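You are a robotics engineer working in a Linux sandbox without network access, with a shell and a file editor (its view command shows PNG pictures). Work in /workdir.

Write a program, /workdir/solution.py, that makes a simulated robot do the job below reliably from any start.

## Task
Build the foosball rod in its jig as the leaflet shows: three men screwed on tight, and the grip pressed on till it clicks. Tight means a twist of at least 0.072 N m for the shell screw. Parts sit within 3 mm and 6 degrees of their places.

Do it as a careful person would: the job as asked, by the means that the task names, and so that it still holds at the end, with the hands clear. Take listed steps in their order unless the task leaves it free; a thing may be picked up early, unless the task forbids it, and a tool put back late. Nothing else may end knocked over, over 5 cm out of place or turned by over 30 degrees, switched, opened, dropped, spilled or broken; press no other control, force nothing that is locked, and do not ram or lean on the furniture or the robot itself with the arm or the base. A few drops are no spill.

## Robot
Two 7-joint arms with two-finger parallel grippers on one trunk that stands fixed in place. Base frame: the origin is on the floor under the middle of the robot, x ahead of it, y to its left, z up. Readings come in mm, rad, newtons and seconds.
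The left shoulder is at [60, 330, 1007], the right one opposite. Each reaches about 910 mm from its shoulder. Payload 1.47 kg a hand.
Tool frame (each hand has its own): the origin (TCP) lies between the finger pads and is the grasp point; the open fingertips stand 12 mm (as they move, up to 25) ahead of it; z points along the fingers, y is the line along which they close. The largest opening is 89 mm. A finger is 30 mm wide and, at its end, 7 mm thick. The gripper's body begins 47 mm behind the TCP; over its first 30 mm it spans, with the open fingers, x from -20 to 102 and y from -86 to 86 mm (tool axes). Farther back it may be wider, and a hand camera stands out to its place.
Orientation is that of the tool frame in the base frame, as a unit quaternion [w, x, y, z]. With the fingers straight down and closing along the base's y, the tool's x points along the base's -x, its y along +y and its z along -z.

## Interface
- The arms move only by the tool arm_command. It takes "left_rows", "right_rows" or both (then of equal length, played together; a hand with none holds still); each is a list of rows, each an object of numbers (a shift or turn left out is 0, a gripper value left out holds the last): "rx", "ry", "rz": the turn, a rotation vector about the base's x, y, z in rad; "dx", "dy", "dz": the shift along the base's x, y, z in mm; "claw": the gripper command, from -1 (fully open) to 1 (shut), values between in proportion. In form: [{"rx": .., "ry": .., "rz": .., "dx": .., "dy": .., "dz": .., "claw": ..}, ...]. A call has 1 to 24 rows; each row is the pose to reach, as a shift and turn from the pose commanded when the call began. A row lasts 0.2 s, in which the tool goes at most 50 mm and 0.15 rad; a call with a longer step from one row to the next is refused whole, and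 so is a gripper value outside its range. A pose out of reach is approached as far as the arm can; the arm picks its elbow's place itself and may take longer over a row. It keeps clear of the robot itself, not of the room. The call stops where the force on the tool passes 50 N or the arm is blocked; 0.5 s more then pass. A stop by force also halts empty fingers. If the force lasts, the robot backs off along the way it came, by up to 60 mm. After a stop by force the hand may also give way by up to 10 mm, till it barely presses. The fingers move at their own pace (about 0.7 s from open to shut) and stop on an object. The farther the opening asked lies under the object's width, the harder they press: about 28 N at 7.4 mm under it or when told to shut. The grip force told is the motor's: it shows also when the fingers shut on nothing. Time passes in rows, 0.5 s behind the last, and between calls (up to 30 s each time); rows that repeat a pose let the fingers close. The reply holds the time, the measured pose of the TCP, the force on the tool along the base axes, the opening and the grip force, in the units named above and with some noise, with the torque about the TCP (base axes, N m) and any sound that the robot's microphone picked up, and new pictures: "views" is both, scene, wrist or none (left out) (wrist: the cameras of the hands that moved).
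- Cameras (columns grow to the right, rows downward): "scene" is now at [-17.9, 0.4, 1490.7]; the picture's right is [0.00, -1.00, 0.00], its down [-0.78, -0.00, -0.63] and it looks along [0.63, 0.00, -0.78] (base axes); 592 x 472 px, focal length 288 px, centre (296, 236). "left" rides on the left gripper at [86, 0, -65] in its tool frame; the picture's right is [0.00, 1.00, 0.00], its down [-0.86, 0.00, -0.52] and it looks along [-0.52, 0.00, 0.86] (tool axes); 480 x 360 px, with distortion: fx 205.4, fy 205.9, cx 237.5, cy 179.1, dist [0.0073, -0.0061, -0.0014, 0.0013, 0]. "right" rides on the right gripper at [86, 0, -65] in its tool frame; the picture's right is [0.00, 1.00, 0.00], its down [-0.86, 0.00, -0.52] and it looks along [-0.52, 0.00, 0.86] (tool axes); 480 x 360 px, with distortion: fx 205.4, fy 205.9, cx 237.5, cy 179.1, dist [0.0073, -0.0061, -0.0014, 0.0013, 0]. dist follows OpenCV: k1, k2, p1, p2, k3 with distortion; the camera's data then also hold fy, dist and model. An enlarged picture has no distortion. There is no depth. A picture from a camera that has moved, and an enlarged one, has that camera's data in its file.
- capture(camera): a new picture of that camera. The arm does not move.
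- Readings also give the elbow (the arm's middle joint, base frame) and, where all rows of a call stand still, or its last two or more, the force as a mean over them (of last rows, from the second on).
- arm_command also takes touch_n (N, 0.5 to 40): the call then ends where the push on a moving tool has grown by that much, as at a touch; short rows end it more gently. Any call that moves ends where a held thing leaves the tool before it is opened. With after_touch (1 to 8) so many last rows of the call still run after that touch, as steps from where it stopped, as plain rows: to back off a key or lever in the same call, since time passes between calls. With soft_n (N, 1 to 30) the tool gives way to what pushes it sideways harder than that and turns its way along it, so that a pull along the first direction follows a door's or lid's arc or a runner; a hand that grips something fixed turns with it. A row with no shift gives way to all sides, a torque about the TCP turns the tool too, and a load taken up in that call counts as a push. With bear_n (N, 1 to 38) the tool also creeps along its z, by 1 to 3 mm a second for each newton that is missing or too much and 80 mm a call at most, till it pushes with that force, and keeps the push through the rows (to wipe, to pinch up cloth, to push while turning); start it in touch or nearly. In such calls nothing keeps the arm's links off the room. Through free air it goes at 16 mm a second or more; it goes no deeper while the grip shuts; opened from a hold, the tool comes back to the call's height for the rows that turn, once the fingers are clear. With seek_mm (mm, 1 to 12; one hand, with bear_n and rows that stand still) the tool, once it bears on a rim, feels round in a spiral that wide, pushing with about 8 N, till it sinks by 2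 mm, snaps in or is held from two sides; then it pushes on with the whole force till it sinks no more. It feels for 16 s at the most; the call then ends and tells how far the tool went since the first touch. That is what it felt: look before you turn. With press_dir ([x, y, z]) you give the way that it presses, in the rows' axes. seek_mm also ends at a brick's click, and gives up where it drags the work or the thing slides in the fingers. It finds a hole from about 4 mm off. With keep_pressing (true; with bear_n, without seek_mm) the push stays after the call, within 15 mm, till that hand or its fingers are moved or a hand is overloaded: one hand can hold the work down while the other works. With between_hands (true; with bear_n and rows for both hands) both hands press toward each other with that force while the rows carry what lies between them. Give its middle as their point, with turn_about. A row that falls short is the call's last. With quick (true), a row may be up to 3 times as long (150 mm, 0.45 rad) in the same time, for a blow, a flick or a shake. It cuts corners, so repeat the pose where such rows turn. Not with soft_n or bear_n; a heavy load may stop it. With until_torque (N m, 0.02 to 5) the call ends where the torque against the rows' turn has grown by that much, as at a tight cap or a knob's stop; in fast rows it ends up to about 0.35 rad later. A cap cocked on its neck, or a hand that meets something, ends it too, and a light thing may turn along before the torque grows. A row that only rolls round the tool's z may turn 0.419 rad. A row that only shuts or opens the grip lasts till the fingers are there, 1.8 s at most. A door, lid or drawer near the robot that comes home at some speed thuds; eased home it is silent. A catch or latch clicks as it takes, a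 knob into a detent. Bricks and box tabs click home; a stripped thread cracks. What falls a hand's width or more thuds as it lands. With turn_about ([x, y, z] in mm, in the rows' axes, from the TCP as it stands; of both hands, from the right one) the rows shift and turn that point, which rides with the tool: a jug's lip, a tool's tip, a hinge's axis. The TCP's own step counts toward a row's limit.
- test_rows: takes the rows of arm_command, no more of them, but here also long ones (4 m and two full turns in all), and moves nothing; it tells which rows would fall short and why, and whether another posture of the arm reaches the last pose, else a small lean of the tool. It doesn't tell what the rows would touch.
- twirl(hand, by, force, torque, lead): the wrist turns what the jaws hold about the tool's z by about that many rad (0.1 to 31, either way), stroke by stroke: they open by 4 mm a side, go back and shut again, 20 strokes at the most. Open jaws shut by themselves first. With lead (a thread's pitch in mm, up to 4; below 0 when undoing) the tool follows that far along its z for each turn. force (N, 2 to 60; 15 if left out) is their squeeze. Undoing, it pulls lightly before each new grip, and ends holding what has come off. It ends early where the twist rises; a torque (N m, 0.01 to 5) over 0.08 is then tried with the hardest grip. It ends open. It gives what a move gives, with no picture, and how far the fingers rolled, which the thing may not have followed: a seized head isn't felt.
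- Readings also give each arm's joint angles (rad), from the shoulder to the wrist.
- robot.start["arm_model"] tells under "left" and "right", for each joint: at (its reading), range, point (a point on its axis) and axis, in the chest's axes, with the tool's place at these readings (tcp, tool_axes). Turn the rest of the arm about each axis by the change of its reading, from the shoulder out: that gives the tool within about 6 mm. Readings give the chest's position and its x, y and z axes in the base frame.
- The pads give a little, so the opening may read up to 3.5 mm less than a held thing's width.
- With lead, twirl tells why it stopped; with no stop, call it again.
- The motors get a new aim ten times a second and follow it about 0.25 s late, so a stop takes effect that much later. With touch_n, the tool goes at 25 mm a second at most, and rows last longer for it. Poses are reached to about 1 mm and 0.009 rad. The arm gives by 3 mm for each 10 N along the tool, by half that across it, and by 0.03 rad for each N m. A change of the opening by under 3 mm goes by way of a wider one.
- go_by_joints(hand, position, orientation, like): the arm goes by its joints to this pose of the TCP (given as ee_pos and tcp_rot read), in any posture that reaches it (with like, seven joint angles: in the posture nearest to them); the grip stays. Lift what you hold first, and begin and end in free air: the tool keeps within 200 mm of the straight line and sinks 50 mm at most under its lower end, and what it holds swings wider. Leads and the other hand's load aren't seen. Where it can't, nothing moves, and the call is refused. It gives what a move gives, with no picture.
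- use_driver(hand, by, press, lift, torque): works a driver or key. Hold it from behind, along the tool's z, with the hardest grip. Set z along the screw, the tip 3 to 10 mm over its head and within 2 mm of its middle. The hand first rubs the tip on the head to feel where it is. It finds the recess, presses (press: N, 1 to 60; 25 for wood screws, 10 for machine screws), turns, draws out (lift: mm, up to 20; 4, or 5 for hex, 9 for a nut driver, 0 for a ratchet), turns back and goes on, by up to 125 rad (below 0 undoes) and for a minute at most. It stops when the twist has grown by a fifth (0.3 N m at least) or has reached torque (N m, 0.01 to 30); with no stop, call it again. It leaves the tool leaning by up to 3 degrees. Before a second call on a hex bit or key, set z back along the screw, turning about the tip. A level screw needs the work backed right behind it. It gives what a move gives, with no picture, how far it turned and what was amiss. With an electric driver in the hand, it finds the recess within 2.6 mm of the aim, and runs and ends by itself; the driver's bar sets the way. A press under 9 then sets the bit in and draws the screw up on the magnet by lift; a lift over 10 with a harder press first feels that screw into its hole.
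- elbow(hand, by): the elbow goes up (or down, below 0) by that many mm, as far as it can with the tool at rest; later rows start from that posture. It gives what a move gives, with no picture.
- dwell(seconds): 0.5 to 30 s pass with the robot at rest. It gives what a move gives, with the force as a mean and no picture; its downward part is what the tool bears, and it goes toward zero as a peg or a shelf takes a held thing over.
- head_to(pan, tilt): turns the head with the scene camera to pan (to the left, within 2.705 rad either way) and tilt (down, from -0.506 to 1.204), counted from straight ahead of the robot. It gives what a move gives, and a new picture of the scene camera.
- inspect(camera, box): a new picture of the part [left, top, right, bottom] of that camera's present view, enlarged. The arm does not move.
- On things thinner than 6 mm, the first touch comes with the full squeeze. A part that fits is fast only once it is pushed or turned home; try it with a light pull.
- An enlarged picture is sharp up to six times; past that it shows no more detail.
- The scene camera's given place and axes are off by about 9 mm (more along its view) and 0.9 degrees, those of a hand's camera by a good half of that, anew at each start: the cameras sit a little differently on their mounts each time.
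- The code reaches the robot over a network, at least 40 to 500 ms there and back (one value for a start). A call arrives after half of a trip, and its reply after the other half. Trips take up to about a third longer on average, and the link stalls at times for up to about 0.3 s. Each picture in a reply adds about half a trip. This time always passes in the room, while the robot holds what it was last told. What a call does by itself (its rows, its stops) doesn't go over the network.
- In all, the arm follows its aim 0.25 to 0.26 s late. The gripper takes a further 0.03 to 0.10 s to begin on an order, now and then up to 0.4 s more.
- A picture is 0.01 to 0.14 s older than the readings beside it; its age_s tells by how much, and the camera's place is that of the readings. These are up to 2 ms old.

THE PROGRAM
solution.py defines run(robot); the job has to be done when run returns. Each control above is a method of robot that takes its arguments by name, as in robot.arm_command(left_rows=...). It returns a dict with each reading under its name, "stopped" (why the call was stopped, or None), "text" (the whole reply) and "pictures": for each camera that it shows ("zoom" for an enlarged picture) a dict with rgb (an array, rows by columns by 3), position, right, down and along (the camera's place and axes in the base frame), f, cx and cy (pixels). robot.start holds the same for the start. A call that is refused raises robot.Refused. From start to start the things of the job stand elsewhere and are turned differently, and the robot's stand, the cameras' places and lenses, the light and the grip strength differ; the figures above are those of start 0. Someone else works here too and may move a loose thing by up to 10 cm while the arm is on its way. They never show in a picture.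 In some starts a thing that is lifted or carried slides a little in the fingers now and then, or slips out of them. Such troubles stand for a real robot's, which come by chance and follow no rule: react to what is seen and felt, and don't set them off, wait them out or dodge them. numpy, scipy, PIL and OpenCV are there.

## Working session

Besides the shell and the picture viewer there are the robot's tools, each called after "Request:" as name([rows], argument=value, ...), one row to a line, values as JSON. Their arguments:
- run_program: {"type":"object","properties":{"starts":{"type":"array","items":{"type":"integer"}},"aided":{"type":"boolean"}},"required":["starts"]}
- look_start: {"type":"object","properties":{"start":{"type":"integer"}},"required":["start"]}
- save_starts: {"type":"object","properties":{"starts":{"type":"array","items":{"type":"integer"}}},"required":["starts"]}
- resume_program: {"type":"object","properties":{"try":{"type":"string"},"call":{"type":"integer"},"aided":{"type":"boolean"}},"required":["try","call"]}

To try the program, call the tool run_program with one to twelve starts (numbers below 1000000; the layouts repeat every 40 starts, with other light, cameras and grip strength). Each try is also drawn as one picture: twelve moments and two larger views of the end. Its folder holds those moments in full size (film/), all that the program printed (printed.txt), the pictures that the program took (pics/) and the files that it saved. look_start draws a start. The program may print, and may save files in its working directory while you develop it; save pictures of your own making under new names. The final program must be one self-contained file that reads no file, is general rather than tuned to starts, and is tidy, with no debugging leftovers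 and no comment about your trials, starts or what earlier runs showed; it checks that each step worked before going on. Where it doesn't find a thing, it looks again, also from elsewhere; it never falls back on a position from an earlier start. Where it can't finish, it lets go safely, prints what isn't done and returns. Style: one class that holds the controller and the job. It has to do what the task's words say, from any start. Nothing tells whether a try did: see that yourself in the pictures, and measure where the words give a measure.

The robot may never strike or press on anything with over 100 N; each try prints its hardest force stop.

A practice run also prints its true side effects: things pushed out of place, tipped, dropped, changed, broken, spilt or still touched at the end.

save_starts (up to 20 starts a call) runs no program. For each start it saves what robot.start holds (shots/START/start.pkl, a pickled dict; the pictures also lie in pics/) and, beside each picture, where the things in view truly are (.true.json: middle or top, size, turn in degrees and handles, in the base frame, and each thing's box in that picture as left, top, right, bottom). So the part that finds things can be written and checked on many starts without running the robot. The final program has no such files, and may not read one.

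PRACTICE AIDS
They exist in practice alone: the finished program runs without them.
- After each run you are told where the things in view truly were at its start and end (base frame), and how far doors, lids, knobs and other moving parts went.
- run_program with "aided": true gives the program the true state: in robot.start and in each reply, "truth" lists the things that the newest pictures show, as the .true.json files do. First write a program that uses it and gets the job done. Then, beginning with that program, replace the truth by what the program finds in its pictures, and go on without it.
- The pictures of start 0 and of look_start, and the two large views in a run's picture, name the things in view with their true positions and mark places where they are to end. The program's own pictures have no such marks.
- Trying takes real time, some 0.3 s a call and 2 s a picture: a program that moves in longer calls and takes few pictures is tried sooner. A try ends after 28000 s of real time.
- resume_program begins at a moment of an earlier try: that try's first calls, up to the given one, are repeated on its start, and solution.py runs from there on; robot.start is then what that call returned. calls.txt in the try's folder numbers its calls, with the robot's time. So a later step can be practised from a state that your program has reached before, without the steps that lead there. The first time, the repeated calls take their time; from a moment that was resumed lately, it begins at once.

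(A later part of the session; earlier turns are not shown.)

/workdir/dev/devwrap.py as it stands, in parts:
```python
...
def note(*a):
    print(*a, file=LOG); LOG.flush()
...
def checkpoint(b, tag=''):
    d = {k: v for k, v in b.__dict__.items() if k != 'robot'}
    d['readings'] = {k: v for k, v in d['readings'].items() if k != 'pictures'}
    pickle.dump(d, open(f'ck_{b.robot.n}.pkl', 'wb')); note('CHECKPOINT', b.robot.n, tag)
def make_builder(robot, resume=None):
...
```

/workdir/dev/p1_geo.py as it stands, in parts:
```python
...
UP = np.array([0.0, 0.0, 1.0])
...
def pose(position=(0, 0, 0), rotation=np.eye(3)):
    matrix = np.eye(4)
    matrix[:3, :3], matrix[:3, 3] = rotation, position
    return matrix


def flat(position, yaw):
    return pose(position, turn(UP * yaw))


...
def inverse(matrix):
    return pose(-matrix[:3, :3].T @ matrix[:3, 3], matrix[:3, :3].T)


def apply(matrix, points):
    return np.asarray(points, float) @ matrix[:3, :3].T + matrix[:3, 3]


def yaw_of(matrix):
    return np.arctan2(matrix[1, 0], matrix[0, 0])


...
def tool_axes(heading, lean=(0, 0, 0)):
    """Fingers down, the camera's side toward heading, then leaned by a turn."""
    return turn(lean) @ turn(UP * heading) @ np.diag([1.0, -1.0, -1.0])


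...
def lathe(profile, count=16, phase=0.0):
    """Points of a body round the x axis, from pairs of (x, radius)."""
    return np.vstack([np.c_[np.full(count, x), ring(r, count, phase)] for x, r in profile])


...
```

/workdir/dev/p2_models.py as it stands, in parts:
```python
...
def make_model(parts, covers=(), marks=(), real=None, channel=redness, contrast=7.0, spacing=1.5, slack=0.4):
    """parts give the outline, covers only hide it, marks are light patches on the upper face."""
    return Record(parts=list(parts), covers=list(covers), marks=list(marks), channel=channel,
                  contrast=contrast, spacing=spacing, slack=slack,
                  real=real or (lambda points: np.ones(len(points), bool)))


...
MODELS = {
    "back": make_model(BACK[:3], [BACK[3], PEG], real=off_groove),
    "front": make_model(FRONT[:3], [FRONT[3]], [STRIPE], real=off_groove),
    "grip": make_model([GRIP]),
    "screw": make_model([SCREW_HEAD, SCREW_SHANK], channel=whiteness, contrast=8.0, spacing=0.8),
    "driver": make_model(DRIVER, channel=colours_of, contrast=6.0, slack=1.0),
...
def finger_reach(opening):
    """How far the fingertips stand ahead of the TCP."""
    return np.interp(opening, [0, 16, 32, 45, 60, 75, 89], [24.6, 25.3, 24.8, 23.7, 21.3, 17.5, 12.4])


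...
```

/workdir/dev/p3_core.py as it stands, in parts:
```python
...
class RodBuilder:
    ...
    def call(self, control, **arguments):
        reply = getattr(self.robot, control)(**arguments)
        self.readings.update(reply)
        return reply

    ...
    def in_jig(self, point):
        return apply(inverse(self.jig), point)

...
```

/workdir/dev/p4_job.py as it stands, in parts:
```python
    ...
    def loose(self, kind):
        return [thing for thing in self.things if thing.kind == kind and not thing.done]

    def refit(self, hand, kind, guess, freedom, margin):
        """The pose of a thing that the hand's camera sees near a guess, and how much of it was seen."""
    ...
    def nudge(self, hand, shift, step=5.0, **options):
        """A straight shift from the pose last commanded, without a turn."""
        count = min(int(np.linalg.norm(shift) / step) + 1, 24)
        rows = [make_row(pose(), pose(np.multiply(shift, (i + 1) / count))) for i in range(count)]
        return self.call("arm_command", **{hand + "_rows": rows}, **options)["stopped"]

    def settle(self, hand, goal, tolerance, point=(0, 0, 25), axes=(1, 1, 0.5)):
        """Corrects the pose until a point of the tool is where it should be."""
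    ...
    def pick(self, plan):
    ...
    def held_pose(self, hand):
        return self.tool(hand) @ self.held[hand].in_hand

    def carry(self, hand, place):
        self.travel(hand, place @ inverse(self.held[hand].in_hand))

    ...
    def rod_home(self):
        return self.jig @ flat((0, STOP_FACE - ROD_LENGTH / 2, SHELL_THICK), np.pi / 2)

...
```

```bash
cd /workdir; cat dev/p3_core.py
```

```text
def reach_margin(hand, tool):
    """How much farther the arm could stretch at this pose of the tool."""
    toward = tool[:3, 3] - WRIST_BACK * tool[:3, 2] - SHOULDER[hand]
    aside = toward - (toward @ tool[:3, 2]) * tool[:3, 2]
    return ARM_REACH - np.linalg.norm(toward - WRIST_ASIDE * unit(aside))


def raised(hand, tool, lift):
    """The pose lifted, and drawn in where the arm would be too short for that."""
    higher = shifted(tool, UP * lift)
    short = min(reach_margin(hand, tool), 25) - reach_margin(hand, higher)
    return shifted(higher, 1.5 * max(short, 0) * unit((SHOULDER[hand] - tool[:3, 3]) * (1, 1, 0)))


def bearing(hand, tool):
    """The direction from the shoulder to the wrist."""
    x, y, _ = tool[:3, 3] - WRIST_BACK * tool[:3, 2] - SHOULDER[hand]
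    return np.arctan2(y, x)


def wrist_twist(hand, tool):
    return wrap(heading_and_lean(tool)[0] - bearing(hand, tool))


def within_reach(hand, tool):
    """The arm gets there with the last joint off its stops and the wrist still bent."""
    toward = unit(tool[:3, 3] - WRIST_BACK * tool[:3, 2] - SHOULDER[hand])
    margin = reach_margin(hand, tool)
    return (6 < margin < ARM_REACH - 170 and abs(wrist_twist(hand, tool)) < 2.65
            and np.arcsin(toward @ tool[:3, 2]) < np.interp(margin, (0, 100, 300), (0.85, 0.5, 0.15)))


def grasp_options(thing, square):
    """Ways to grip a resting thing: cost, tool pose and the width between the fingers.

    Square ones hold a shell as it has to be held to go into the jig.
    """
    yaw, floor = yaw_of(thing.pose), apply(thing.pose, CLOUDS[thing.kind])[:, 2].min()
    headings, rolls, pitches = (yaw, yaw + np.pi), (0, 0.1, -0.1), np.linspace(-0.6, 0.6, 9)
    if thing.kind == "screw":
        spots, rolls, depth, least, lift = [(0, (24, 0, 0), 2 * HEAD_RADIUS)], [0], 6.0, 4.0, 1.0
        headings = np.arange(24) * np.pi / 12
    elif thing.kind == "grip":
        spots = [(abs(x) / 40, (x, 0, 0), GRIP_WIDTH) for x in ((-15,) if square else (0, -15, 15, -30, 30))]
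        rolls, depth, least, lift = np.linspace(-0.48, 0.48, 9), 12.0, 3.5, 1.5
    else:
        top, depth, least, lift = SHELL_THICK * (thing.kind == "front"), 12.0, 1.0, 1.5
        spots = [(abs(x + 5) / 40, (x, 0, top), 32.0) for x in (-5, -15, 5, -25)]
        spots += [(2.0, (32.4, 0, top), 22.0), (2.0, (-50, 0, top), 19.0)]
        if square:
            headings, rolls, pitches = [yaw], [0], (0, 0.12, -0.12)
            spots = [(0, (-26, 0, top), 32.0)]
            if thing.kind == "back":
                spots, lift = [(abs(x + 2) / 40, (x, 0, top), 32.0) for x in (-2, -14)], 4.8
    for (cost, point, width), heading, pitch, roll in product(spots, headings, pitches, rolls):
        rotation = tool_axes(heading) @ turn((0, pitch, 0)) @ turn((roll, 0, 0))
        tool = pose(apply(thing.pose, point) - rotation[:, 2] * (finger_reach(width) - depth), rotation)
        tips = corners((-15, 15), np.array([-1, 1]) * (width / 2 + 11), [finger_reach(width)])
        back = max(floor + lift - apply(tool, tips)[:, 2].min(), 0) / -rotation[2, 2]
        if depth - back >= least:
            yield cost + 3 * abs(pitch) + 5 * abs(roll), tool @ pose((0, 0, -back)), width


class Trouble(Exception):
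    """A step has not worked."""


class OutOfReach(Trouble):
    """An arm has fallen short of a pose."""


class RodBuilder:
    """The controller and the job."""

    def __init__(self, robot):
        self.robot = robot
        self.readings = dict(robot.start)
        self.cameras = dict(robot.start["pictures"])
        self.mounts = {}
        for hand in HANDS:
            view = make_view(self.cameras[hand])
            self.mounts[hand] = inverse(self.tool(hand)) @ pose(view.position, view.axes)
        self.mount_error = {camera: np.zeros(6) for camera in CAMERAS}
        self.sightings = []
        self.jig = None
        self.things = []
        self.clutter = np.zeros((0, 3))
        self.held = {hand: None for hand in HANDS}
        self.done = []

    # ---------------------------------------------------------------- readings

    def call(self, control, **arguments):
        reply = getattr(self.robot, control)(**arguments)
        self.readings.update(reply)
        return reply

    def tool(self, hand):
        w, x, y, z = self.readings[hand + "_tcp_rot"]
        return pose(self.readings[hand + "_ee_pos"], Rotation.from_quat([x, y, z, w]).as_matrix())

    def opening(self, hand):
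        return self.readings[hand + "_gripper_width"]

    def force(self, hand):
        return np.array(self.readings[hand + "_contact_force"])

    def in_jig(self, point):
        return apply(inverse(self.jig), point)

    # ------------------------------------------------------------------ motion

    def path(self, hand, goal):
        """The poses on the way to a goal, by share of the way, and the turn that it takes."""
        start = self.tool(hand)
        (heading, lean), (end_heading, end_lean) = heading_and_lean(start), heading_and_lean(goal)
        twist = SIDE[hand] * self.readings[hand + "_joint angles"][6]
        twist += wrap(wrist_twist(hand, start) - twist)
        change = wrap(end_heading - heading)
        if abs(change) > 0.5:
            change = wrist_twist(hand, goal) - twist + bearing(hand, goal) - bearing(hand, start)

        def at(share):
            return pose(start[:3, 3] + share * (goal[:3, 3] - start[:3, 3]),
                        tool_axes(heading + share * change, lean + share * (end_lean - lean)))

        return at, np.hypot(change, 1.3 * np.linalg.norm(end_lean - lean))

    def move(self, goals, step=40.0, hold=0, opening=None, **options):
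        """Moves the hands together in straight lines; gives why they stopped early, or None."""
        paths = {hand: self.path(hand, goal) for hand, goal in goals.items()}
        count = max(max(angle / 0.13, np.linalg.norm(at(1)[:3, 3] - at(0)[:3, 3]) / step)
                    for at, angle in paths.values())
        shares = np.r_[np.linspace(0, 1, int(count) + 2), np.ones(hold)]
        for first in range(0, len(shares) - 1, 22):
            rows = {hand + "_rows": [make_row(at(shares[first]), at(share), opening)
                                     for share in shares[first + 1:first + 23]]
                    for hand, (at, _) in paths.items()}
            stopped = self.call("arm_command", **rows, **options)["stopped"]
            if stopped:
                return stopped
        return None

    def go(self, goals, **options):
        """A move through free air, which has to arrive."""
        for _ in range(3):
            stopped = self.move(goals, **options)
            self.check_load()
            if stopped and "force" in stopped:
                raise Trouble("a hand met something on its way")
            if all(gap(self.tool(hand), goal) < 5 for hand, goal in goals.items()):
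                return
        raise OutOfReach("a pose is out of reach")

    def swing_to(self, hand, goal):
        """Goes by the joints, which also brings the elbow back up."""
        margins, margin = (0, 160, 330, 450), reach_margin(hand, goal)
        shoulder, elbow = (np.interp(margin, margins, angles)
                           for angles in ((1.1, 0.43, -0.06, -0.5), (0.7, 1.89, 2.56, 2.9)))
        like = [-SIDE[hand] * bearing(hand, goal), shoulder, 0, elbow, 0, np.pi - shoulder - elbow,
                SIDE[hand] * wrist_twist(hand, goal)]
        x, y, z, w = Rotation.from_matrix(goal[:3, :3]).as_quat().tolist()
        try:
            self.call("go_by_joints", hand=hand, position=goal[:3, 3].tolist(), orientation=[w, x, y, z],
                      like=[float(angle) for angle in like])
        except self.robot.Refused:
            pass
        self.check_load()
        if gap(self.tool(hand), goal) > 10:
            self.go({hand: goal})

    def above(self, hand, tool, level):
        """The pose lifted until all that the hand carries is over a level."""
        return raised(hand, tool, max(level - self.lowest(hand, tool), 0.0))

    def rise(self, hand, level):
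        goal = self.above(hand, self.tool(hand), level)
        if gap(goal, self.tool(hand)) > 3:
            self.go({hand: goal}, step=30)

    def travel(self, hand, goal, opening=None, alone=True):
        """Up, across over whatever stands in between, and down to the goal."""
        other = HANDS[hand == "left"]
        if alone:
            self.park(other)
        level = self.top_between(self.tool(hand)[:3, 3], goal[:3, 3]) + 12
        if self.held[hand] or gap(self.tool(hand), goal) < 110:
            try:
                self.rise(hand, level)
                self.go({hand: self.above(hand, goal, level)}, opening=opening, hold=1)
                if gap(self.tool(hand), goal) > 3:
                    self.go({hand: goal}, step=15, hold=1)
                return
            except OutOfReach:
                pass
        self.rise(hand, level + SWING_SAG)
        self.swing_to(hand, self.above(hand, goal, level + SWING_SAG))
        self.go({hand: goal}, step=25, opening=opening, hold=1)

    def park(self, *hands):
        for hand in hands:
            goal = pose(PARKING[hand], tool_axes(SIDE[hand] * np.pi / 2))
            if gap(self.tool(hand), goal) > 20:
                self.rise(hand, self.top_between(self.tool(hand)[:3, 3], PARKING[hand]) + 12 + SWING_SAG)
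                self.swing_to(hand, goal)

    def lowest(self, hand, tool):
        points = np.vstack([box_corners(box) for box in finger_boxes(30.0)[:2]])
        if self.held[hand]:
            points = np.vstack([points, apply(self.held[hand].in_hand, CLOUDS[self.held[hand].kind])])
        return apply(tool, points)[:, 2].min()

    def top_between(self, start, end):
        if self.jig is None:
            return -np.inf
        points = self.obstacles()
        way = (end - start)[:2]
        share = np.clip((points[:, :2] - start[:2]) @ way / max(way @ way, 1e-9), 0, 1)
        near = np.linalg.norm(points[:, :2] - start[:2] - np.outer(share, way), axis=1) < 110
        near &= points[:, 2] < self.jig[2, 3] + 60
        return points[near, 2].max(initial=self.jig[2, 3] + 15)

    def obstacles(self, but=None):
        held = [but, *self.held.values()]
        return np.vstack([apply(self.jig, FIXTURE_CLOUD), self.clutter] + [
            apply(thing.pose, CLOUDS[thing.kind]) for thing in self.things
            if not any(thing is other for other in held)])

    def check_load(self):
        for hand, thing in self.held.items():
            if thing and self.opening(hand) < thing.gripped_width - 3.5:
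                self.held[hand] = None
                raise Trouble(f"the {thing.kind} slipped out of the {hand} hand")

    # ----------------------------------------------------------------- looking

    def aim(self, camera):
        """The camera's view as it stands now, without taking a picture."""
        picture = dict(self.cameras[camera])
        if camera in HANDS:
            place = self.tool(camera) @ self.mounts[camera]
            picture.update(zip(("right", "down", "along", "position"), place[:3].T))
        return make_view(picture, self.mount_error[camera])

    def enlarge(self, camera, middle, zoom):
        size = np.array(self.cameras[camera]["rgb"].shape[1::-1])
        half = size / 2 / np.clip(zoom, 1, 6)
        middle = np.clip(middle, half, size - half)
        box = np.clip(np.round([*(middle - half), *(middle + half)]), 0, [*size, *size])
        picture = self.call("inspect", camera=camera, box=box.tolist())["pictures"]["zoom"]
        view = make_view(picture, self.mount_error[camera])
        if camera in HANDS:
            view.hidden = [apply(self.tool(camera), box_corners(box + FINGER_MARGIN))
                           for box in finger_boxes(self.opening(camera))]
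        return view

    def look(self, camera, points):
        """An enlarged picture that holds these points."""
        view = self.aim(camera)
        size = np.array(view.rgb.shape[1::-1])
        pixels = np.clip(project(view, points), 0, size)
        low, high = pixels.min(0), pixels.max(0)
        return self.enlarge(camera, (low + high) / 2, (size / np.maximum(high - low, 1)).min())

    # ------------------------------------------------------------- calibration

    def sight_label(self, camera, index, window):
        frame = self.jig @ pose(LABELS[index])
        half = np.array(LABEL_SIZE) / 2 + window
        if not in_picture(self.aim(camera), project(self.aim(camera), frame[:3, 3]), 20):
            return False
        view = self.look(camera, apply(frame, corners(*np.c_[-half, half], [0])))
        pixel = find_label(view, frame, window, 0.4 if camera == "scene" else 0.15)
        if pixel is not None:
            self.sightings.append((camera, {**view.picture, "rgb": None}, index, pixel))
            self.adjust()
        return pixel is not None

    def adjust(self):
        """Fits the jig's pose and the cameras' mounting errors to all sightings of its labels."""
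        spread = np.array([5.0, 5.0, 5.0, 0.008, 0.008, 0.008])

        def misses(values):
            jig, errors = flat(values[:3], values[3]), dict(zip(CAMERAS, values[4:].reshape(3, 6)))
            result = [errors[camera] / spread / (1.5 if camera == "scene" else 1) for camera in CAMERAS]
            result.append([(values[2] - USUAL_HEIGHT) / 40, values[3]])
            for camera, picture, index, pixel in self.sightings:
                view, label = make_view(picture, errors[camera]), apply(jig, LABELS[index])
                miss = (project(view, label) - pixel) / 0.6
                result.append(miss / (1 + (miss / 4) ** 2) ** 0.25)
            return np.concatenate(result)

        first = np.r_[self.jig[:3, 3], yaw_of(self.jig), np.ravel([self.mount_error[c] for c in CAMERAS])]
        values = least_squares(misses, first, x_scale=np.r_[3, 3, 3, 0.006, np.tile(spread, 3)]).x
        self.jig = flat(values[:3], values[3])
        self.mount_error = dict(zip(CAMERAS, values[4:].reshape(3, 6)))

    def turn_head(self, pan, tilt):
        self.cameras["scene"] = self.call("head_to", pan=pan, tilt=tilt)["pictures"]["scene"]

    def locate_jig(self):
        for pan, tilt in ((0.0, 0.85), (0.4, 0.85), (-0.4, 0.85), (0.0, 0.6)):
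            self.turn_head(pan, tilt)
            self.jig, self.sightings = find_jig(self.aim("scene"), USUAL_HEIGHT), []
            if self.jig is not None and sum(self.sight_label("scene", i, 45) for i in (1, 0, 2)) >= 2:
                return
        self.jig = None
        raise Trouble("the jig is not to be seen")

    def calibrate(self, hand):
        """Looks at two of the jig's labels from all round, to learn how the hand's camera sits."""
        pair = (1, 1 + int(SIDE[hand]))
        middle = apply(self.jig, LABELS[list(pair)].mean(0))
        outward = np.arctan2(*(middle - SHOULDER[hand])[1::-1])
        count = 0
        for index, (twist, lean) in enumerate(((2.3, 0), (0.8, 0.35), (-0.8, -0.35), (-2.3, 0),
                                               (-1.5, 0.3), (0, 0), (1.5, -0.3))):
            rotation = tool_axes(outward - SIDE[hand] * twist, turn(UP * outward)[:, 0] * lean)
            camera = apply(pose((0, 0, 0), rotation), self.mounts[hand][:3, 3] + 220 * self.mounts[hand][:3, 2])
            if within_reach(hand, pose(middle - camera, rotation)):
                self.travel(hand, pose(middle - camera, rotation))
                self.call("dwell", seconds=0.5)
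                for label in pair:
                    count += self.sight_label(hand, label, np.interp(count, (0, 1, 4), (35, 22, 8)))
            if index >= 3 and count >= 7:
                return
        raise Trouble(f"the {hand} camera does not find the jig's labels")

    def table_views(self):
        """The whole table in enlarged pictures of the scene camera."""
        view = self.aim("scene")
        pixels = project(view, apply(self.jig, corners(*TABLE, [-PLATE_THICK])))
        size = np.array(view.rgb.shape[1::-1])
        low, high = np.clip(pixels.min(0) - 4, 0, size), np.clip(pixels.max(0) + 4, 0, size)
        zoom = min(size[1] / (high[1] - low[1]), 4.5)
        width = size[0] / zoom
        count = int(np.ceil((high[0] - low[0] - 12) / (width - 12)))
        return [self.enlarge("scene", (column, (low[1] + high[1]) / 2), zoom)
                for column in np.linspace(low[0] + width / 2, high[0] - width / 2, count)]
```

```bash
cd /workdir; cat dev/p4_job.py; cat dev/devwrap.py; cat dev/mk.sh
```

```text
    def support(self, point):
        """The height of the plate or the table under a point."""
        x, y, _ = self.in_jig(point)
        on_plate = PLATE[0][0] < x < PLATE[0][1] and PLATE[1][0] < y < PLATE[1][1]
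        return self.jig[2, 3] - (0 if on_plate else PLATE_THICK)

    def survey(self):
        """Finds all that lies loose on the table."""
        self.park(*HANDS)
        views = self.table_views()
        table = shifted(self.jig, -UP * PLATE_THICK)
        middle, half = table @ pose((*np.mean(TABLE, 1), 0)), np.ptp(TABLE, axis=1) / 2
        things = [thing for thing in self.things if thing.done]
        if not any(thing.kind == "rod" for thing in things):
            things.append(Record(kind="rod", pose=self.jig @ flat(ROD_ON_REST, np.pi / 2), done=False))
        things += [thing for thing in find_red_parts(views, middle, half, self.support)
                   if all(np.linalg.norm(middle_of(thing) - middle_of(other)) > 20 for other in things)]
        leaflet = find_leaflet(views, table)
        known = [body for thing in things for body in bodies_of(thing.kind, thing.pose)]
        known += [] if leaflet is None else [apply(leaflet, LEAFLET)]
        labels = [apply(self.jig, label + corners((-7, 7), (-15, 15), [0])) for label in LABELS]
        screws = find_screws(views, middle, half, self.support, known + labels)
        known += [apply(self.jig, body) for body in FIXTURE_BODIES]
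        known += [body for screw in screws for body in bodies_of("screw", screw.pose)]
        self.things, self.clutter = things + screws, find_clutter(views, table, known)
        if leaflet is not None:
            self.clutter = np.vstack([self.clutter, apply(leaflet, LEAFLET_CLOUD)])

    def loose(self, kind):
        return [thing for thing in self.things if thing.kind == kind and not thing.done]

    def refit(self, hand, kind, guess, freedom, margin):
        """The pose of a thing that the hand's camera sees near a guess, and how much of it was seen."""
        points = apply(guess, np.vstack(MODELS[kind].parts))
        view = self.look(hand, (points[:, None] + corners(*[(-margin, margin)] * 2, [0])).reshape(-1, 3))
        reaches = [reach for reach in (16, 8, 4, 2, 1, 0.7) if reach <= margin]
        place, share = fit_outline([view], MODELS[kind], guess, freedom, reaches)
        debug_fit(view, kind, guess, place, share, self)
        return place, share

    # ---------------------------------------------------------------- planning

    def clearance(self, tool, opening, obstacles):
        near = obstacles[np.linalg.norm(obstacles - tool[:3, 3], axis=1) < 260]
        boxes, points = hand_boxes(opening), apply(inverse(tool), near)
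        inside = np.all((points > boxes[:, 0].min(0) - 10) & (points < boxes[:, 1].max(0) + 10), 1)
        return box_clearance(boxes, points[inside])

    def plan(self, thing, goals, square=False, hands=HANDS):
        """The best grasp that lifts a thing from where it rests and sets it at one of the goals."""
        obstacles, options = self.obstacles(but=thing), []
        for cost, tool, width in grasp_options(thing, square):
            for hand in hands:
                if within_reach(hand, tool):
                    for extra, goal in goals:
                        end = goal @ inverse(thing.pose) @ tool
                        if within_reach(hand, end):
                            strain = sum(0.15 * abs(wrist_twist(hand, at)) + max(25 - reach_margin(hand, at), 0) / 25
                                         for at in (tool, end))
                            options.append((cost + extra + strain, hand, tool, width, goal, end))
        best = None
        for cost, hand, tool, width, goal, end in sorted(options, key=lambda option: option[0]):
            if best and cost >= best.cost:
                break
            for play in (14.0, 7.0):
                room = self.clearance(tool, width + play, obstacles)
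                total = cost + max(6 - room, 0) / 3 + (14 - play) / 10
                if room > 0.5 and not (best and total >= best.cost) and (
                        square or self.clearance(end, width + 7, obstacles) > 0.5):
                    best = Record(cost=total, hand=hand, thing=thing, in_hand=inverse(tool) @ thing.pose,
                                  width=width, opening=width + play, goal=goal)
        return best

    # ------------------------------------------------------------- handling

    def set_opening(self, opening, *hands):
        self.call("arm_command", **{hand + "_rows": [make_row(pose(), pose(), opening)] for hand in hands})

    def nudge(self, hand, shift, step=5.0, **options):
        """A straight shift from the pose last commanded, without a turn."""
        count = min(int(np.linalg.norm(shift) / step) + 1, 24)
        rows = [make_row(pose(), pose(np.multiply(shift, (i + 1) / count))) for i in range(count)]
        return self.call("arm_command", **{hand + "_rows": rows}, **options)["stopped"]

    def settle(self, hand, goal, tolerance, point=(0, 0, 25), axes=(1, 1, 0.5)):
        """Corrects the pose until a point of the tool is where it should be."""
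        for attempt in range(10):
            tool = self.tool(hand)
            error = apply(goal, point) - apply(tool, point)
            twist = turn_vector(goal[:3, :3] @ tool[:3, :3].T)
            askew = np.abs(twist).max() > 0.007 + 0.001 * attempt
            if np.linalg.norm(error * axes) < tolerance * (1 + attempt / 10) and not askew:
                return
            rotation = turn(0.6 * twist * askew)
            shift = 0.7 * error - (rotation - np.eye(3)) @ tool[:3, :3] @ point
            self.call("arm_command", **{hand + "_rows": [make_row(pose(), pose(shift, rotation))] * 2})

    def pick(self, plan):
        hand, thing = plan.hand, plan.thing
        self.travel(hand, raised(hand, thing.pose @ inverse(plan.in_hand), 50), plan.opening)
        freedom = (0.3, 6, 6, 0.001, 0.001, 0.001) if thing.kind == "screw" else (6, 6, 0.3, 0.003, 0.003, 0.1)
        place, share = self.refit(hand, thing.kind, thing.pose, freedom, 12)
        if share < 0.6:
            raise Trouble(f"the {thing.kind} is not where it was")
        thing.pose = place
        tool = place @ inverse(plan.in_hand)
        self.go({hand: shifted(tool, UP * 18)}, step=20)
        self.settle(hand, shifted(tool, UP * 18), 1.0)
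        self.nudge(hand, tool[:3, 3] + UP * 2 - self.tool(hand)[:3, 3], touch_n=4)
        if gap(self.tool(hand), tool) > 5:
            raise Trouble(f"the fingers landed on something at the {thing.kind}")
        self.settle(hand, tool, 0.6, axes=(0.7, 0.7, 1))
        self.set_opening(0, hand)
        if not -3.5 < self.opening(hand) - plan.width < 3:
            raise Trouble(f"the fingers did not get the {thing.kind}")
        thing.in_hand = inverse(self.tool(hand)) @ thing.pose
        thing.in_hand = pose(thing.in_hand[:3, 3] * (1, 0, 1), plan.in_hand[:3, :3])
        thing.gripped_width, self.held[hand] = self.opening(hand), thing
        self.nudge(hand, UP * 25, step=10)
        self.check_load()

    def held_pose(self, hand):
        return self.tool(hand) @ self.held[hand].in_hand

    def carry(self, hand, place):
        self.travel(hand, place @ inverse(self.held[hand].in_hand))

    def look_in_hand(self, hand):
        thing = self.held[hand]
        freedom = (0.7, 0.4, 0.4, 0.001, 0.03, 0.03) if thing.kind == "screw" else (3, 0.3, 2, 0.005, 0.1, 0.005)
        place, share = self.refit(hand, thing.kind, self.held_pose(hand), freedom, 8)
        if share < 0.6:
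            raise Trouble(f"the {thing.kind} has shifted in the fingers")
        thing.in_hand = inverse(self.tool(hand)) @ place

    def let_go(self, hand, play=7.0):
        thing = self.held[hand]
        thing.pose, self.held[hand] = self.held_pose(hand), None
        self.set_opening(thing.gripped_width + 1 + play, hand)
        self.nudge(hand, UP * 45, step=10)

    def put_down(self, hand, place):
        thing = self.held[hand]
        self.carry(hand, shifted(place, UP * 10))
        self.nudge(hand, -UP * 13, step=3, touch_n=2.5)
        self.let_go(hand)
        thing.pose = place

    # ----------------------------------------------------------------- shells

    def home(self, nest):
        return self.jig @ pose((0, nest, SHELL_THICK))

    def fetch_shell(self, kind, nest):
        """Takes up a shell so that it can go to a nest, by way of the plate if need be."""
        goals = [(0, self.home(nest))]
        plans = [self.plan(shell, goals, square=True) for shell in self.loose(kind)]
        if not any(plans):
            spots = []
            for x, y, way in product((-58,), (-95, 95), (-1, 1)):
                spot = self.jig @ flat((x, y + 17 * way, RESTING_HEIGHT[kind]), way * np.pi / 2)
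                onward = self.plan(Record(kind=kind, pose=spot), goals, square=True)
                spots += [(onward.cost, spot)] if onward else []
            plans = [self.plan(shell, spots) for shell in self.loose(kind)]
            if not any(plans):
                raise Trouble(f"no {kind} shell can be taken up")
            plan = min(filter(None, plans), key=lambda plan: plan.cost)
            self.pick(plan)
            self.put_down(plan.hand, plan.goal)
            plans = [self.plan(plan.thing, goals, square=True)]
        plan = min(filter(None, plans), key=lambda plan: plan.cost)
        self.pick(plan)
        return plan.hand

    def seat_shell(self, kind, nest):
        hand, home = self.fetch_shell(kind, nest), self.home(nest)
        shell = self.held[hand]
        rim = 3.5 if kind == "back" else ROD_RADIUS
        aside = self.jig[:3, 1] * 65 * (-np.sign(nest) or SIDE[hand])
        self.carry(hand, shifted(home, UP * 30 + aside))
        self.look_in_hand(hand)
        goal = home @ inverse(shell.in_hand)
        self.go({hand: shifted(goal, UP * 30)})
        self.go({hand: shifted(goal, UP * (rim + 2))}, step=10)
        point = shell.in_hand[:3, 3]
        self.settle(hand, shifted(goal, UP * (rim + 1.5)), 0.35, point)
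        note('above', self.in_jig(self.held_pose(hand)[:3, 3]))
        self.nudge(hand, -UP * (rim + 3.5), step=1.5, touch_n=2.5)
        note('down', self.in_jig(self.held_pose(hand)[:3, 3]))
        self.let_go(hand)
        place, share = self.refit(hand, kind, home, (2, 2, 2, 0.1, 0.1, 0.05), 8)
        shell.pose, shell.done = home, True
        if kind == "front":
            note('height', self.feel_height(hand, apply(home, (-2, 0, SHELL_THICK)), 10))

    def feel_height(self, hand, point, force):
        """Presses the shut fingertips on a spot; gives how much higher than the point they met it."""
        tool = pose(point + UP * finger_reach(0), self.tool(hand)[:3, :3])
        tool = shifted(tool, UP * (point[2] - self.lowest(hand, tool) + 0.25))
        self.go({hand: shifted(tool, UP * 16)}, opening=0, hold=3)
        self.nudge(hand, -UP * 24, step=2, touch_n=force)
        height = self.tool(hand)[2, 3] - tool[2, 3]
        self.nudge(hand, UP * 30, step=15)
        return height

    # -------------------------------------------------------------------- rod

    def rod_home(self):
        return self.jig @ flat((0, STOP_FACE - ROD_LENGTH / 2, SHELL_THICK), np.pi / 2)

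    def rod_grasp(self, hand, rod, roll):
        """Where along the rod a hand has most room, both where it lies and in the jig."""
        obstacles, options = self.obstacles(but=rod), []
        for along in np.arange(310, 391, 10) * SIDE[hand]:
            tools = [place @ flat((along, 0, 0), 0) @ pose((0, 0, 0), tool_axes((hand == "right") * np.pi, (-angle, 0, 0)))
                     @ pose((0, 0, 8.5 - finger_reach(2 * ROD_RADIUS)))
                     for place, angle in ((rod.pose, roll), (self.rod_home(), 0))]
            room = min(self.clearance(tools[0], 34, obstacles), self.clearance(tools[1], 26, obstacles))
            if min(reach_margin(hand, tool) for tool in tools) > 15:
                options.append((min(room, 8) - abs(abs(along) - 340) / 100, tools))
        return max(options, key=lambda option: option[0], default=(None, None))[1]

    def lay_rod(self):
        rod = self.loose("rod")[0]
        for roll in np.arange(0, 0.6, 0.06):
            grasps = {hand: self.rod_grasp(hand, rod, roll) for hand in HANDS}
            if all(grasps.values()):
                break
        else:
            raise Trouble("the rod is out of reach")
        for hand in HANDS:
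            self.travel(hand, raised(hand, grasps[hand][0], 50), 36, alone=False)
        place, share = self.refit("left", "bumper", rod.pose, (8, 2, 0.5, 0.001, 0.001, 0.001), 16)
        self.go({hand: shifted(grasps[hand][0], UP * 20) for hand in HANDS}, step=15, hold=1)
        for hand in HANDS:
            self.settle(hand, shifted(grasps[hand][0], UP * 20), 1.0)
        self.move({hand: grasps[hand][0] for hand in HANDS}, step=5, touch_n=5)
        for hand in HANDS:
            self.settle(hand, grasps[hand][0], 0.7)
        self.set_opening(0, *HANDS)
        short = -self.jig[:3, 1] * 6
        self.go({hand: shifted(grasps[hand][0], UP * 38) for hand in HANDS}, step=10)
        self.go({hand: shifted(grasps[hand][1], UP * 28 + short) for hand in HANDS}, step=15)
        self.go({hand: shifted(grasps[hand][1], UP * 10 + short) for hand in HANDS}, step=8, hold=1)
        self.move({hand: shifted(self.tool(hand), -2.5 * short) for hand in HANDS}, step=1.5, touch_n=4)
        ends = {hand: shifted(grasps[hand][1], self.jig[:3, 1] * (self.jig[:3, 1] @ (self.tool(hand) - grasps[hand][1])[:3, 3] - 0.6))
                for hand in HANDS}
        for hand in HANDS:
            self.settle(hand, shifted(ends[hand], UP * 8), 0.6)
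        self.move({hand: shifted(ends[hand], -UP * 2) for hand in HANDS}, step=1.5, touch_n=5)
        self.set_opening(26, *HANDS)
        self.go({hand: shifted(self.tool(hand), UP * 50) for hand in HANDS}, step=15)
        rod.pose, rod.done = self.rod_home(), True
        place, share = self.refit("left", "bumper", rod.pose, (8, 2, 2, 0.001, 0.001, 0.001), 8)


# ---- development only
import pickle, sys, time, traceback, json
np.set_printoptions(suppress=True, precision=2, linewidth=200)
def note(*a):
    print(*a, file=LOG); LOG.flush()
class Spy:
    def __init__(s, robot, n=0):
        s.r, s.n, s.start, s.Refused = robot, n, robot.start, robot.Refused
    def __getattr__(s, name):
        f = getattr(s.r, name)
        def g(**k):
            try:
                o = f(**k)
            except s.Refused as e:
                note('   REFUSED', name, e); raise
            s.n += 1
            hs = [h for h in HANDS if (h + '_rows' in k or k.get('hand') == h) and h + '_ee_pos' in o]
            opts = {a: b for a, b in k.items() if 'rows' not in a}
            t = ' '.join(f"{h[0]}x{len(k.get(h+'_rows',[]))} {np.round(o[h+'_ee_pos'],1).tolist()} F{o[h+'_contact_force']} T{o[h+'_ft_torque']} w{o[h+'_gripper_width']} g{o[h+'_grasp_force']}" + (f" q{np.round(o[h+'_joint angles'],2).tolist()}" if len(k.get(h+'_rows',[]))>5 else '') for h in hs)
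            extra = [l for l in o['text'].split('\n') if not l.startswith(('left_', 'right_', 'time:', 'chest', 'head pan', 'stopped', 'left joints allow', 'right joints allow')) and l != o.get('stopped')] if name not in ('inspect', 'capture', 'head_to') else ''
            note(f"   #{s.n} t{o.get('time',0):.0f} {name.replace('arm_command','')} {opts or ''} {t}", 'STOP:' + o['stopped'].replace('the force on the tool changed by as much as was asked','touch')[:160] if o.get('stopped') else '', ' | '.join(extra)[:400])
            return o
        return g
def checkpoint(b, tag=''):
    d = {k: v for k, v in b.__dict__.items() if k != 'robot'}
    d['readings'] = {k: v for k, v in d['readings'].items() if k != 'pictures'}
    pickle.dump(d, open(f'ck_{b.robot.n}.pkl', 'wb')); note('CHECKPOINT', b.robot.n, tag)
def make_builder(robot, resume=None):
    global LOG
    LOG = open('log.txt', 'w')
    if resume:
        import glob
        b = RodBuilder.__new__(RodBuilder)
        b.__dict__.update(pickle.load(open(glob.glob(f'/workdir/runs/{resume[0]}_*/ck_{resume[1]}.pkl')[0], 'rb')))
        b.robot = Spy(robot, resume[1]); b.readings.update(robot.start)
        return b
    return RodBuilder(Spy(robot))
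def debug_fit(view, kind, guess, place, share, b):
    im = view.rgb.copy(); pts, n = outline(view, MODELS[kind], place)
    for p in project(view, apply(place, pts)): cv2.circle(im, tuple(np.round(p*16).astype(int)), 10, (0,255,0), -1, cv2.LINE_AA, 4)
    cv2.imwrite(f'fit_{b.robot.n:04d}.png', im[..., ::-1])
    pickle.dump((view, kind, guess, place, b.jig), open(f'fit_{b.robot.n:04d}.pkl', 'wb'))
    d = inverse(guess) @ place
    note(f'FIT {kind} share {share:.2f} moved', d[:3,3], turn_vector(d[:3,:3])*1000, 'in jig', b.in_jig(place[:3,3]))
#!/bin/bash
cd /workdir/dev; cat p1_geo.py <(echo; echo) p2_models.py p3_core.py $( [ -f p4_job.py ] && echo p4_job.py ) devwrap.py $1 > ../solution.py; python3 -c "import ast;ast.parse(open('/workdir/solution.py').read())"
```

```bash
cd /workdir; for f in x2 x3 x4 x6; do echo "#### $f"; cat dev/$f.py; done; ls runs; cat dev/lg.py dev/s7.py
```

```text
#### x2
def run(robot):
    b = make_builder(robot)
    try:
        b.park(*HANDS)
        b.locate_jig()
        for h in HANDS:
            b.calibrate(h); note(b.jig[:3,3], yaw_of(b.jig), b.mount_error[h]*[1,1,1,1000,1000,1000])
        b.survey()
        checkpoint(b,'surveyed')
        for nest in NESTS:
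            b.seat_shell('back', nest); checkpoint(b,'back')
        b.lay_rod(); checkpoint(b,'rod')
        for nest in NESTS:
            b.seat_shell('front', nest); checkpoint(b,'front')
        b.park(*HANDS); b.table_views()
    except Exception:
        print(traceback.format_exc())
#### x3
def run(robot):
    b = make_builder(robot, ('012', 273))
    try:
        hole = apply(b.home(190), HOLE)
        goals = [(0, pose(hole - UP*8, turn(UP*a) @ STANDING)) for a in np.arange(12)*np.pi/6]
        t=time.time(); plans=[b.plan(s, goals) for s in b.loose('screw')]; note(time.time()-t,[(p.cost,p.hand) for p in plans if p])
        plan=min(filter(None,plans),key=lambda p:p.cost); hand=plan.hand
        b.pick(plan); s=plan.thing
        b.carry(hand, shifted(plan.goal, UP*(8+8)))
        b.look_in_hand(hand)
        goal=pose(hole,plan.goal[:3,:3])@inverse(s.in_hand)
        b.go({hand:shifted(goal,UP*3)})
        b.settle(hand, shifted(goal,UP*1.5), 0.3, s.in_hand[:3,3])
        note('above', b.in_jig(b.held_pose(hand)[:3,3]))
        b.nudge(hand,-UP*16,step=1.5,touch_n=2)
        note('down', b.in_jig(b.held_pose(hand)[:3,3]))
        b.look(hand, hole+corners((-20,20),(-20,20),(0,20)))
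        checkpoint(b,'screw in')
        w=s.gripped_width; s.pose=b.held_pose(hand); b.held[hand]=None; b.set_opening(17,hand)
        tool=pose(hole+UP*(25.3+4),tool_axes(heading_and_lean(b.tool(hand))[0]))
        b.go({hand:tool}); b.settle(hand,tool,0.4)
        b.look(hand, hole+corners((-20,20),(-20,20),(0,20)))
        checkpoint(b,'ready')
        o=b.call('twirl',hand=hand,by=20,lead=0.8,torque=0.1); note(o['text'])
        b.look(hand, hole+corners((-20,20),(-20,20),(0,20)))
        checkpoint(b,'twirled')
    except Exception:
        print(traceback.format_exc())
#### x4
def tr(b,o=None):
    o=b.call('inspect',camera='scene',box=[200,150,400,300])
    note([ (t['name'][-8:],t['centre'],t['yaw'],t['tilt']) for t in o['truth'] if ('shell' in t['name'] and abs(t['centre'][1]-60)<5) or 'driver' in t['name']])
def run(robot):
    b = make_builder(robot, ('014', 318)); b.robot.n=336
    try:
        hand='right'
        b.nudge(hand,UP*60,step=20)
        b.things=[t for t in b.things if not (t.kind=='screw' and t.pose[2,3]>750)]
        d=Record(kind='driver',pose=flat((483.2,-205.3,753),np.radians(94.7))@pose((0,0,0),turn((0,0.07,0))),done=False)
        b.things.append(d); b.clutter=b.clutter[b.clutter[:,0]>700]
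        rot=tool_axes(yaw_of(d.pose)+np.pi)@turn((0,-0.2,0))
        note(rot[:,2])
        tool=pose(apply(d.pose,(-58,0,0))-rot[:,2]*(finger_reach(33)-12),rot)
        plan=Record(hand=hand,thing=d,in_hand=inverse(tool)@d.pose,width=33,opening=50)
        b.pick(plan); tr(b)
        b.nudge(hand,UP*190,step=30)
        hole = apply(b.home(190), HOLE); head=hole+UP*5
        out=np.arctan2(*(head-SHOULDER[hand])[1::-1])
        def work(az,h):
            # driver vertical, tool pointing along az
            R=turn((0,np.pi/2,0)); t=pose((0,0,0),R)@inverse(d.in_hand)
            a=np.arctan2(t[1,2],t[0,2])
            R=turn(UP*(az-a))@R
            return pose(head+UP*h-R@DRIVER_TIP,R)@inverse(d.in_hand)
        g=work(out+0.7,40); note(g, heading_and_lean(g))
        b.go({hand:pose(b.tool(hand)[:3,3],tool_axes(out))})
        b.go({hand:work(out,40)})
        b.go({hand:g})
        note(b.readings[hand+'_joint angles'], b.readings[hand+'_elbow'])
        b.go({hand:work(out+1.05,20)})
        place,share=b.refit(hand,'driver',b.held_pose(hand),(3,0.3,2,0.001,0.05,0.01),8)
        d.in_hand=inverse(b.tool(hand))@place
        b.go({hand:work(out+1.05,4)})
        b.settle(hand,work(out+1.05,3),0.4,apply(d.in_hand,DRIVER_TIP))
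        b.look(hand,head+corners(*[(-20,20)]*3))
        b.nudge(hand,-UP*10,step=1,touch_n=3)
        note('tip',b.in_jig(apply(b.held_pose(hand),DRIVER_TIP)))
        b.look(hand,head+corners(*[(-20,20)]*3)); b.look('scene',head+corners(*[(-20,20)]*3))
        checkpoint(b,'touch')
        for i in range(10):
            tip=apply(b.held_pose(hand),DRIVER_TIP)
            b.call('arm_command',right_rows=[dict(rz=-0.02*(k+1)) for k in range(6)],bear_n=8,press_dir=[0,0,-1],turn_about=(tip-b.tool(hand)[:3,3]).tolist(),until_torque=0.1)
            note('tip',b.in_jig(apply(b.held_pose(hand),DRIVER_TIP)), 'az', heading_and_lean(b.tool(hand))[0]); tr(b)
    except Exception:
        print(traceback.format_exc())
#### x6
def tr(b):
    o=b.call('inspect',camera='scene',box=[200,150,500,375])
    note([ (t['name'][-8:],t['centre'],t['yaw'],t['tilt']) for t in o['truth'] if 'rod' in t['name']])
def run(robot):
    b = make_builder(robot, ('014', 318)); b.robot.n=336
    try:
        hand='right'
        b.nudge(hand,UP*60,step=20)
        MODELS['end']=make_model([lathe([(-450,7),(-449,8),(-380,8)],24)],[lathe([(-380,8),(-300,8)],24)],channel=colours_of,contrast=6.0)
        g=b.loose('grip')[0]
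        if g.pose[1,0]<0: g.pose=g.pose@flat((0,0,0),np.pi)
        rot=tool_axes(yaw_of(g.pose)+np.pi)
        tool=pose(apply(g.pose,(-15,0,0))-rot[:,2]*(finger_reach(31)-12),rot)
        plan=Record(hand=hand,thing=g,in_hand=inverse(tool)@g.pose,width=31,opening=45)
        b.pick(plan); tr(b)
        rod=b.rod_home()
        front=rod@pose((-450-55,0,0))
        b.carry(hand,front@pose((-12,0,0)))
        b.call('capture',camera='right')
        place,share=b.refit(hand,'grip',b.held_pose(hand),(3,0.3,2,0.005,0.1,0.005),8)
        g.in_hand=inverse(b.tool(hand))@place
        rod,share=b.refit(hand,'end',rod,(2,2,2,0.001,0.001,0.001),8)
        front=rod@pose((-450-55,0,0))
        mouth=apply(g.in_hand,(55,0,0))
        b.settle(hand,front@pose((-4,0,0))@inverse(g.in_hand),0.4,mouth,axes=(1,0.3,1)); tr(b)
        checkpoint(b,'before')
        for i in range(12):
            st=b.nudge(hand,rod[:3,0]*10,step=2.5,touch_n=6)
            note('mouth',b.in_jig(apply(b.held_pose(hand),(55,0,0))))
            if st: break
        tr(b); checkpoint(b,'touch')
        for i in range(12):
            st=b.nudge(hand,rod[:3,0]*3,step=1)
            note('mouth',b.in_jig(apply(b.held_pose(hand),(55,0,0)))); tr(b)
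            if st or abs(b.force(hand)[1])>35: break
        b.call('capture',camera='right')
    except Exception:
        print(traceback.format_exc())
003_start0
004_start0
005_start26
006_start26
007_start26
008_start0
008_start1
008_start2
008_start3
008_start4
008_start5
008_start6
008_start7
008_start8
008_start9
009_start2
010_start2
011_start2
012_start2
013_start2
014_start2
015_start2
016_start2
017_start2
018_start2
019_start2
020_start2
021_start2
022_start2
023_start2
023_start40
023_start41
023_start43
023_start44
023_start45
023_start46
023_start47
023_start48
023_start49
024_start2
import sys,re,glob
f=glob.glob(f'/workdir/runs/{sys.argv[1]}*/log.txt')[0]
a,b=(int(sys.argv[2]),int(sys.argv[3])) if len(sys.argv)>3 else (0,1e9)
brief=len(sys.argv)<4 or len(sys.argv)>4
n=0
for l in open(f):
    m=re.match(r'\s+#(\d+)',l)
    if m: n=int(m.group(1))
    if not a<=n<=b or 'inspect' in l: continue
    if brief and m and not re.search('STOP|reach|heard|sound|twirl|bear_n',l): continue
    l=re.sub(r' T\[[^\]]*\]','',l) if 'twirl' not in l and 'torque' not in l else l
    l=l.replace(', ',',').replace('stopped in ','').replace("; the rest was not run",'')
    print((l.strip() if m else f'[{n}] '+l.strip())[:330 if 'twirl' in l or 'seek' in l else 210])
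import sys; sys.path.insert(0,'/workdir')
from solution import *
import solution, pickle, json, glob
ck=pickle.load(open('/workdir/runs/014_start2/ck_318.pkl','rb'))
def load(f,cam='right'):
    d=json.load(open(f'/workdir/runs/{f}.json')); 
    rgb=cv2.imread(f'/workdir/runs/{f}.png')[...,::-1].copy()
    return make_view(dict(rgb=rgb,**d),ck['mount_error'][cam])
if __name__=='__main__':
  ims=[]
  for f in ['394','397','402','407']:
    v=load(f'017_start2/pics/{f}_zoom')
    fr=flat((482.5,-206,755.5),np.radians(94.4))
    k=6
    g=plan_grid(fr,(110,24),1/k)
    c,s=plan_picture([v],g); c=c.astype(np.uint8)
    for x in range(-110,111,10):
        cv2.line(c,((x+110)*k,0),((x+110)*k,8),(255,255,0)); cv2.putText(c,str(x),((x+110)*k-10,22),0,0.35,(255,255,0))
    for y in range(-20,21,5):
        c[(y+24)*k,::6]=(0,255,0)
    ims.append(c)
  cv2.imwrite('/workdir/dev/m1.png',np.vstack(ims)[...,::-1])
```

View /workdir/start0/pics/000_scene.png

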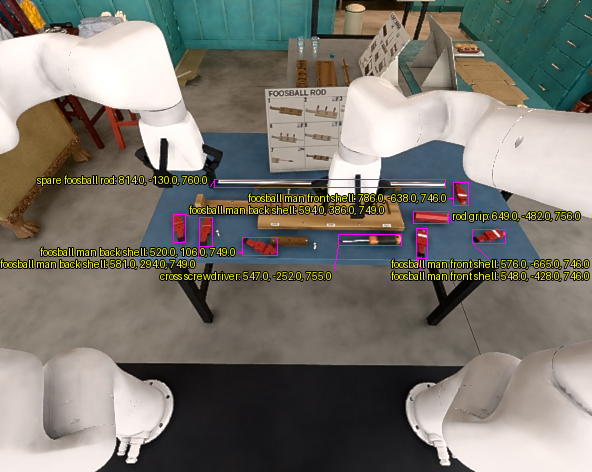

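```bash
cd /workdir; cat > dev/x7.py <<'EOF'
def tr(b):
    o=b.call('inspect',camera='scene',box=[200,150,500,375])
    note([ (t['name'][-8:],t['centre'],t['yaw'],t['tilt']) for t in o['truth'] if 'rod' in t['name']])
def run(robot):
    b = make_builder(robot, ('014', 318)); b.robot.n=336
    try:
        hand='right'
        b.nudge(hand,UP*60,step=20)
        MODELS['end']=make_model([lathe([(-450,7),(-449,8),(-380,8)],24)],[lathe([(-380,8),(-300,8)],24)],channel=colours_of,contrast=6.0)
        g=b.loose('grip')[0]
        if g.pose[1,0]<0: g.pose=g.pose@flat((0,0,0),np.pi)
        rot=tool_axes(yaw_of(g.pose)+np.pi)
        tool=pose(apply(g.pose,(-15,0,0))-rot[:,2]*(finger_reach(31)-12),rot)
        plan=Record(hand=hand,thing=g,in_hand=inverse(tool)@g.pose,width=31,opening=45)
        b.pick(plan); tr(b)
        rod=b.rod_home()
        front=rod@pose((-450-55,0,0))
        for side in (-45,45):
            b.carry(hand,front@pose((10,side,10)))
            b.call('capture',camera='right')
            place,share=b.refit(hand,'grip',b.held_pose(hand),(3,0.3,2,0.005,0.1,0.005),8)
            g.in_hand=inverse(b.tool(hand))@place
            b.refit(hand,'end',rod,(2,2,0.01,0.001,0.001,0.001),8)
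        b.carry(hand,front@pose((-12,0,0)))
        mouth=apply(g.in_hand,(55,0,0))
        b.settle(hand,front@pose((-4,0,0))@inverse(g.in_hand),0.4,mouth,axes=(1,0.3,1)); tr(b)
        checkpoint(b,'before')
        for i in range(12):
            st=b.nudge(hand,rod[:3,0]*10,step=2.5,touch_n=6)
            note('mouth',b.in_jig(apply(b.held_pose(hand),(55,0,0))))
            if st: break
        tr(b); checkpoint(b,'touch')
        b.call('capture',camera='right')
    except Exception:
        print(traceback.format_exc())
EOF
dev/mk.sh x7.py
```

```text
(no output)
```

Request:
resume_program(try="015_start2", call=336, aided=true)

```text
start 2: the program ran to its end; ended at 710 s after 39 calls; force stops 0; side effects: fr grip is still touched; picture: runs/025_start2/film.png
truly, at the start (base frame, mm): foosball man back shell middle [520.0, 176.0, 749.0], turned -88.0 degrees; foosball man front shell middle [498.0, -425.0, 746.0], turned 111.0 degrees; foosball man back shell middle [525.0, 234.0, 749.0], turned -90.0 degrees; foosball man front shell middle [517.0, -523.0, 746.0], turned 95.0 degrees; foosball man back shell middle [520.0, 333.0, 749.0], turned 165.0 degrees; foosball man front shell middle [544.0, -645.0, 746.0], turned -108.0 degrees; spare foosball rod middle [764.0, -130.0, 760.0], turned -180.0 degrees; shell screw middle [452.0, -46.0, 753.0], turned -68.0 degrees; shell screw middle [462.0, -14.0, 753.0], turned 54.0 degrees; shell screw middle [727.0, -141.0, 753.0], turned 114.0 degrees; rod grip middle [696.0, -493.0, 756.0], turned -6.0 degrees; cross screwdriver middle [482.0, -206.0, 755.0], turned 94.0 degrees
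truly, at the end (base frame, mm): foosball man back shell middle [625.0, -320.0, 767.0], turned -90.0 degrees; foosball man front shell middle [626.0, -130.0, 777.0], turned -90.0 degrees; foosball man back shell middle [626.0, -130.0, 767.0], turned -90.0 degrees; foosball man front shell middle [626.0, 60.0, 777.0], turned -90.0 degrees; foosball man back shell middle [626.0, 60.0, 767.0], turned -91.0 degrees; foosball man front shell middle [625.0, -319.0, 777.0], turned -91.0 degrees; spare foosball rod middle [643.0, -130.0, 771.0], turned 180.0 degrees; shell screw middle [462.0, -14.0, 753.0], turned 54.0 degrees; rod grip middle [643.0, -575.0, 771.0], turned 179.0 degrees; cross screwdriver middle [482.0, -206.0, 755.0], turned 94.0 degrees
```

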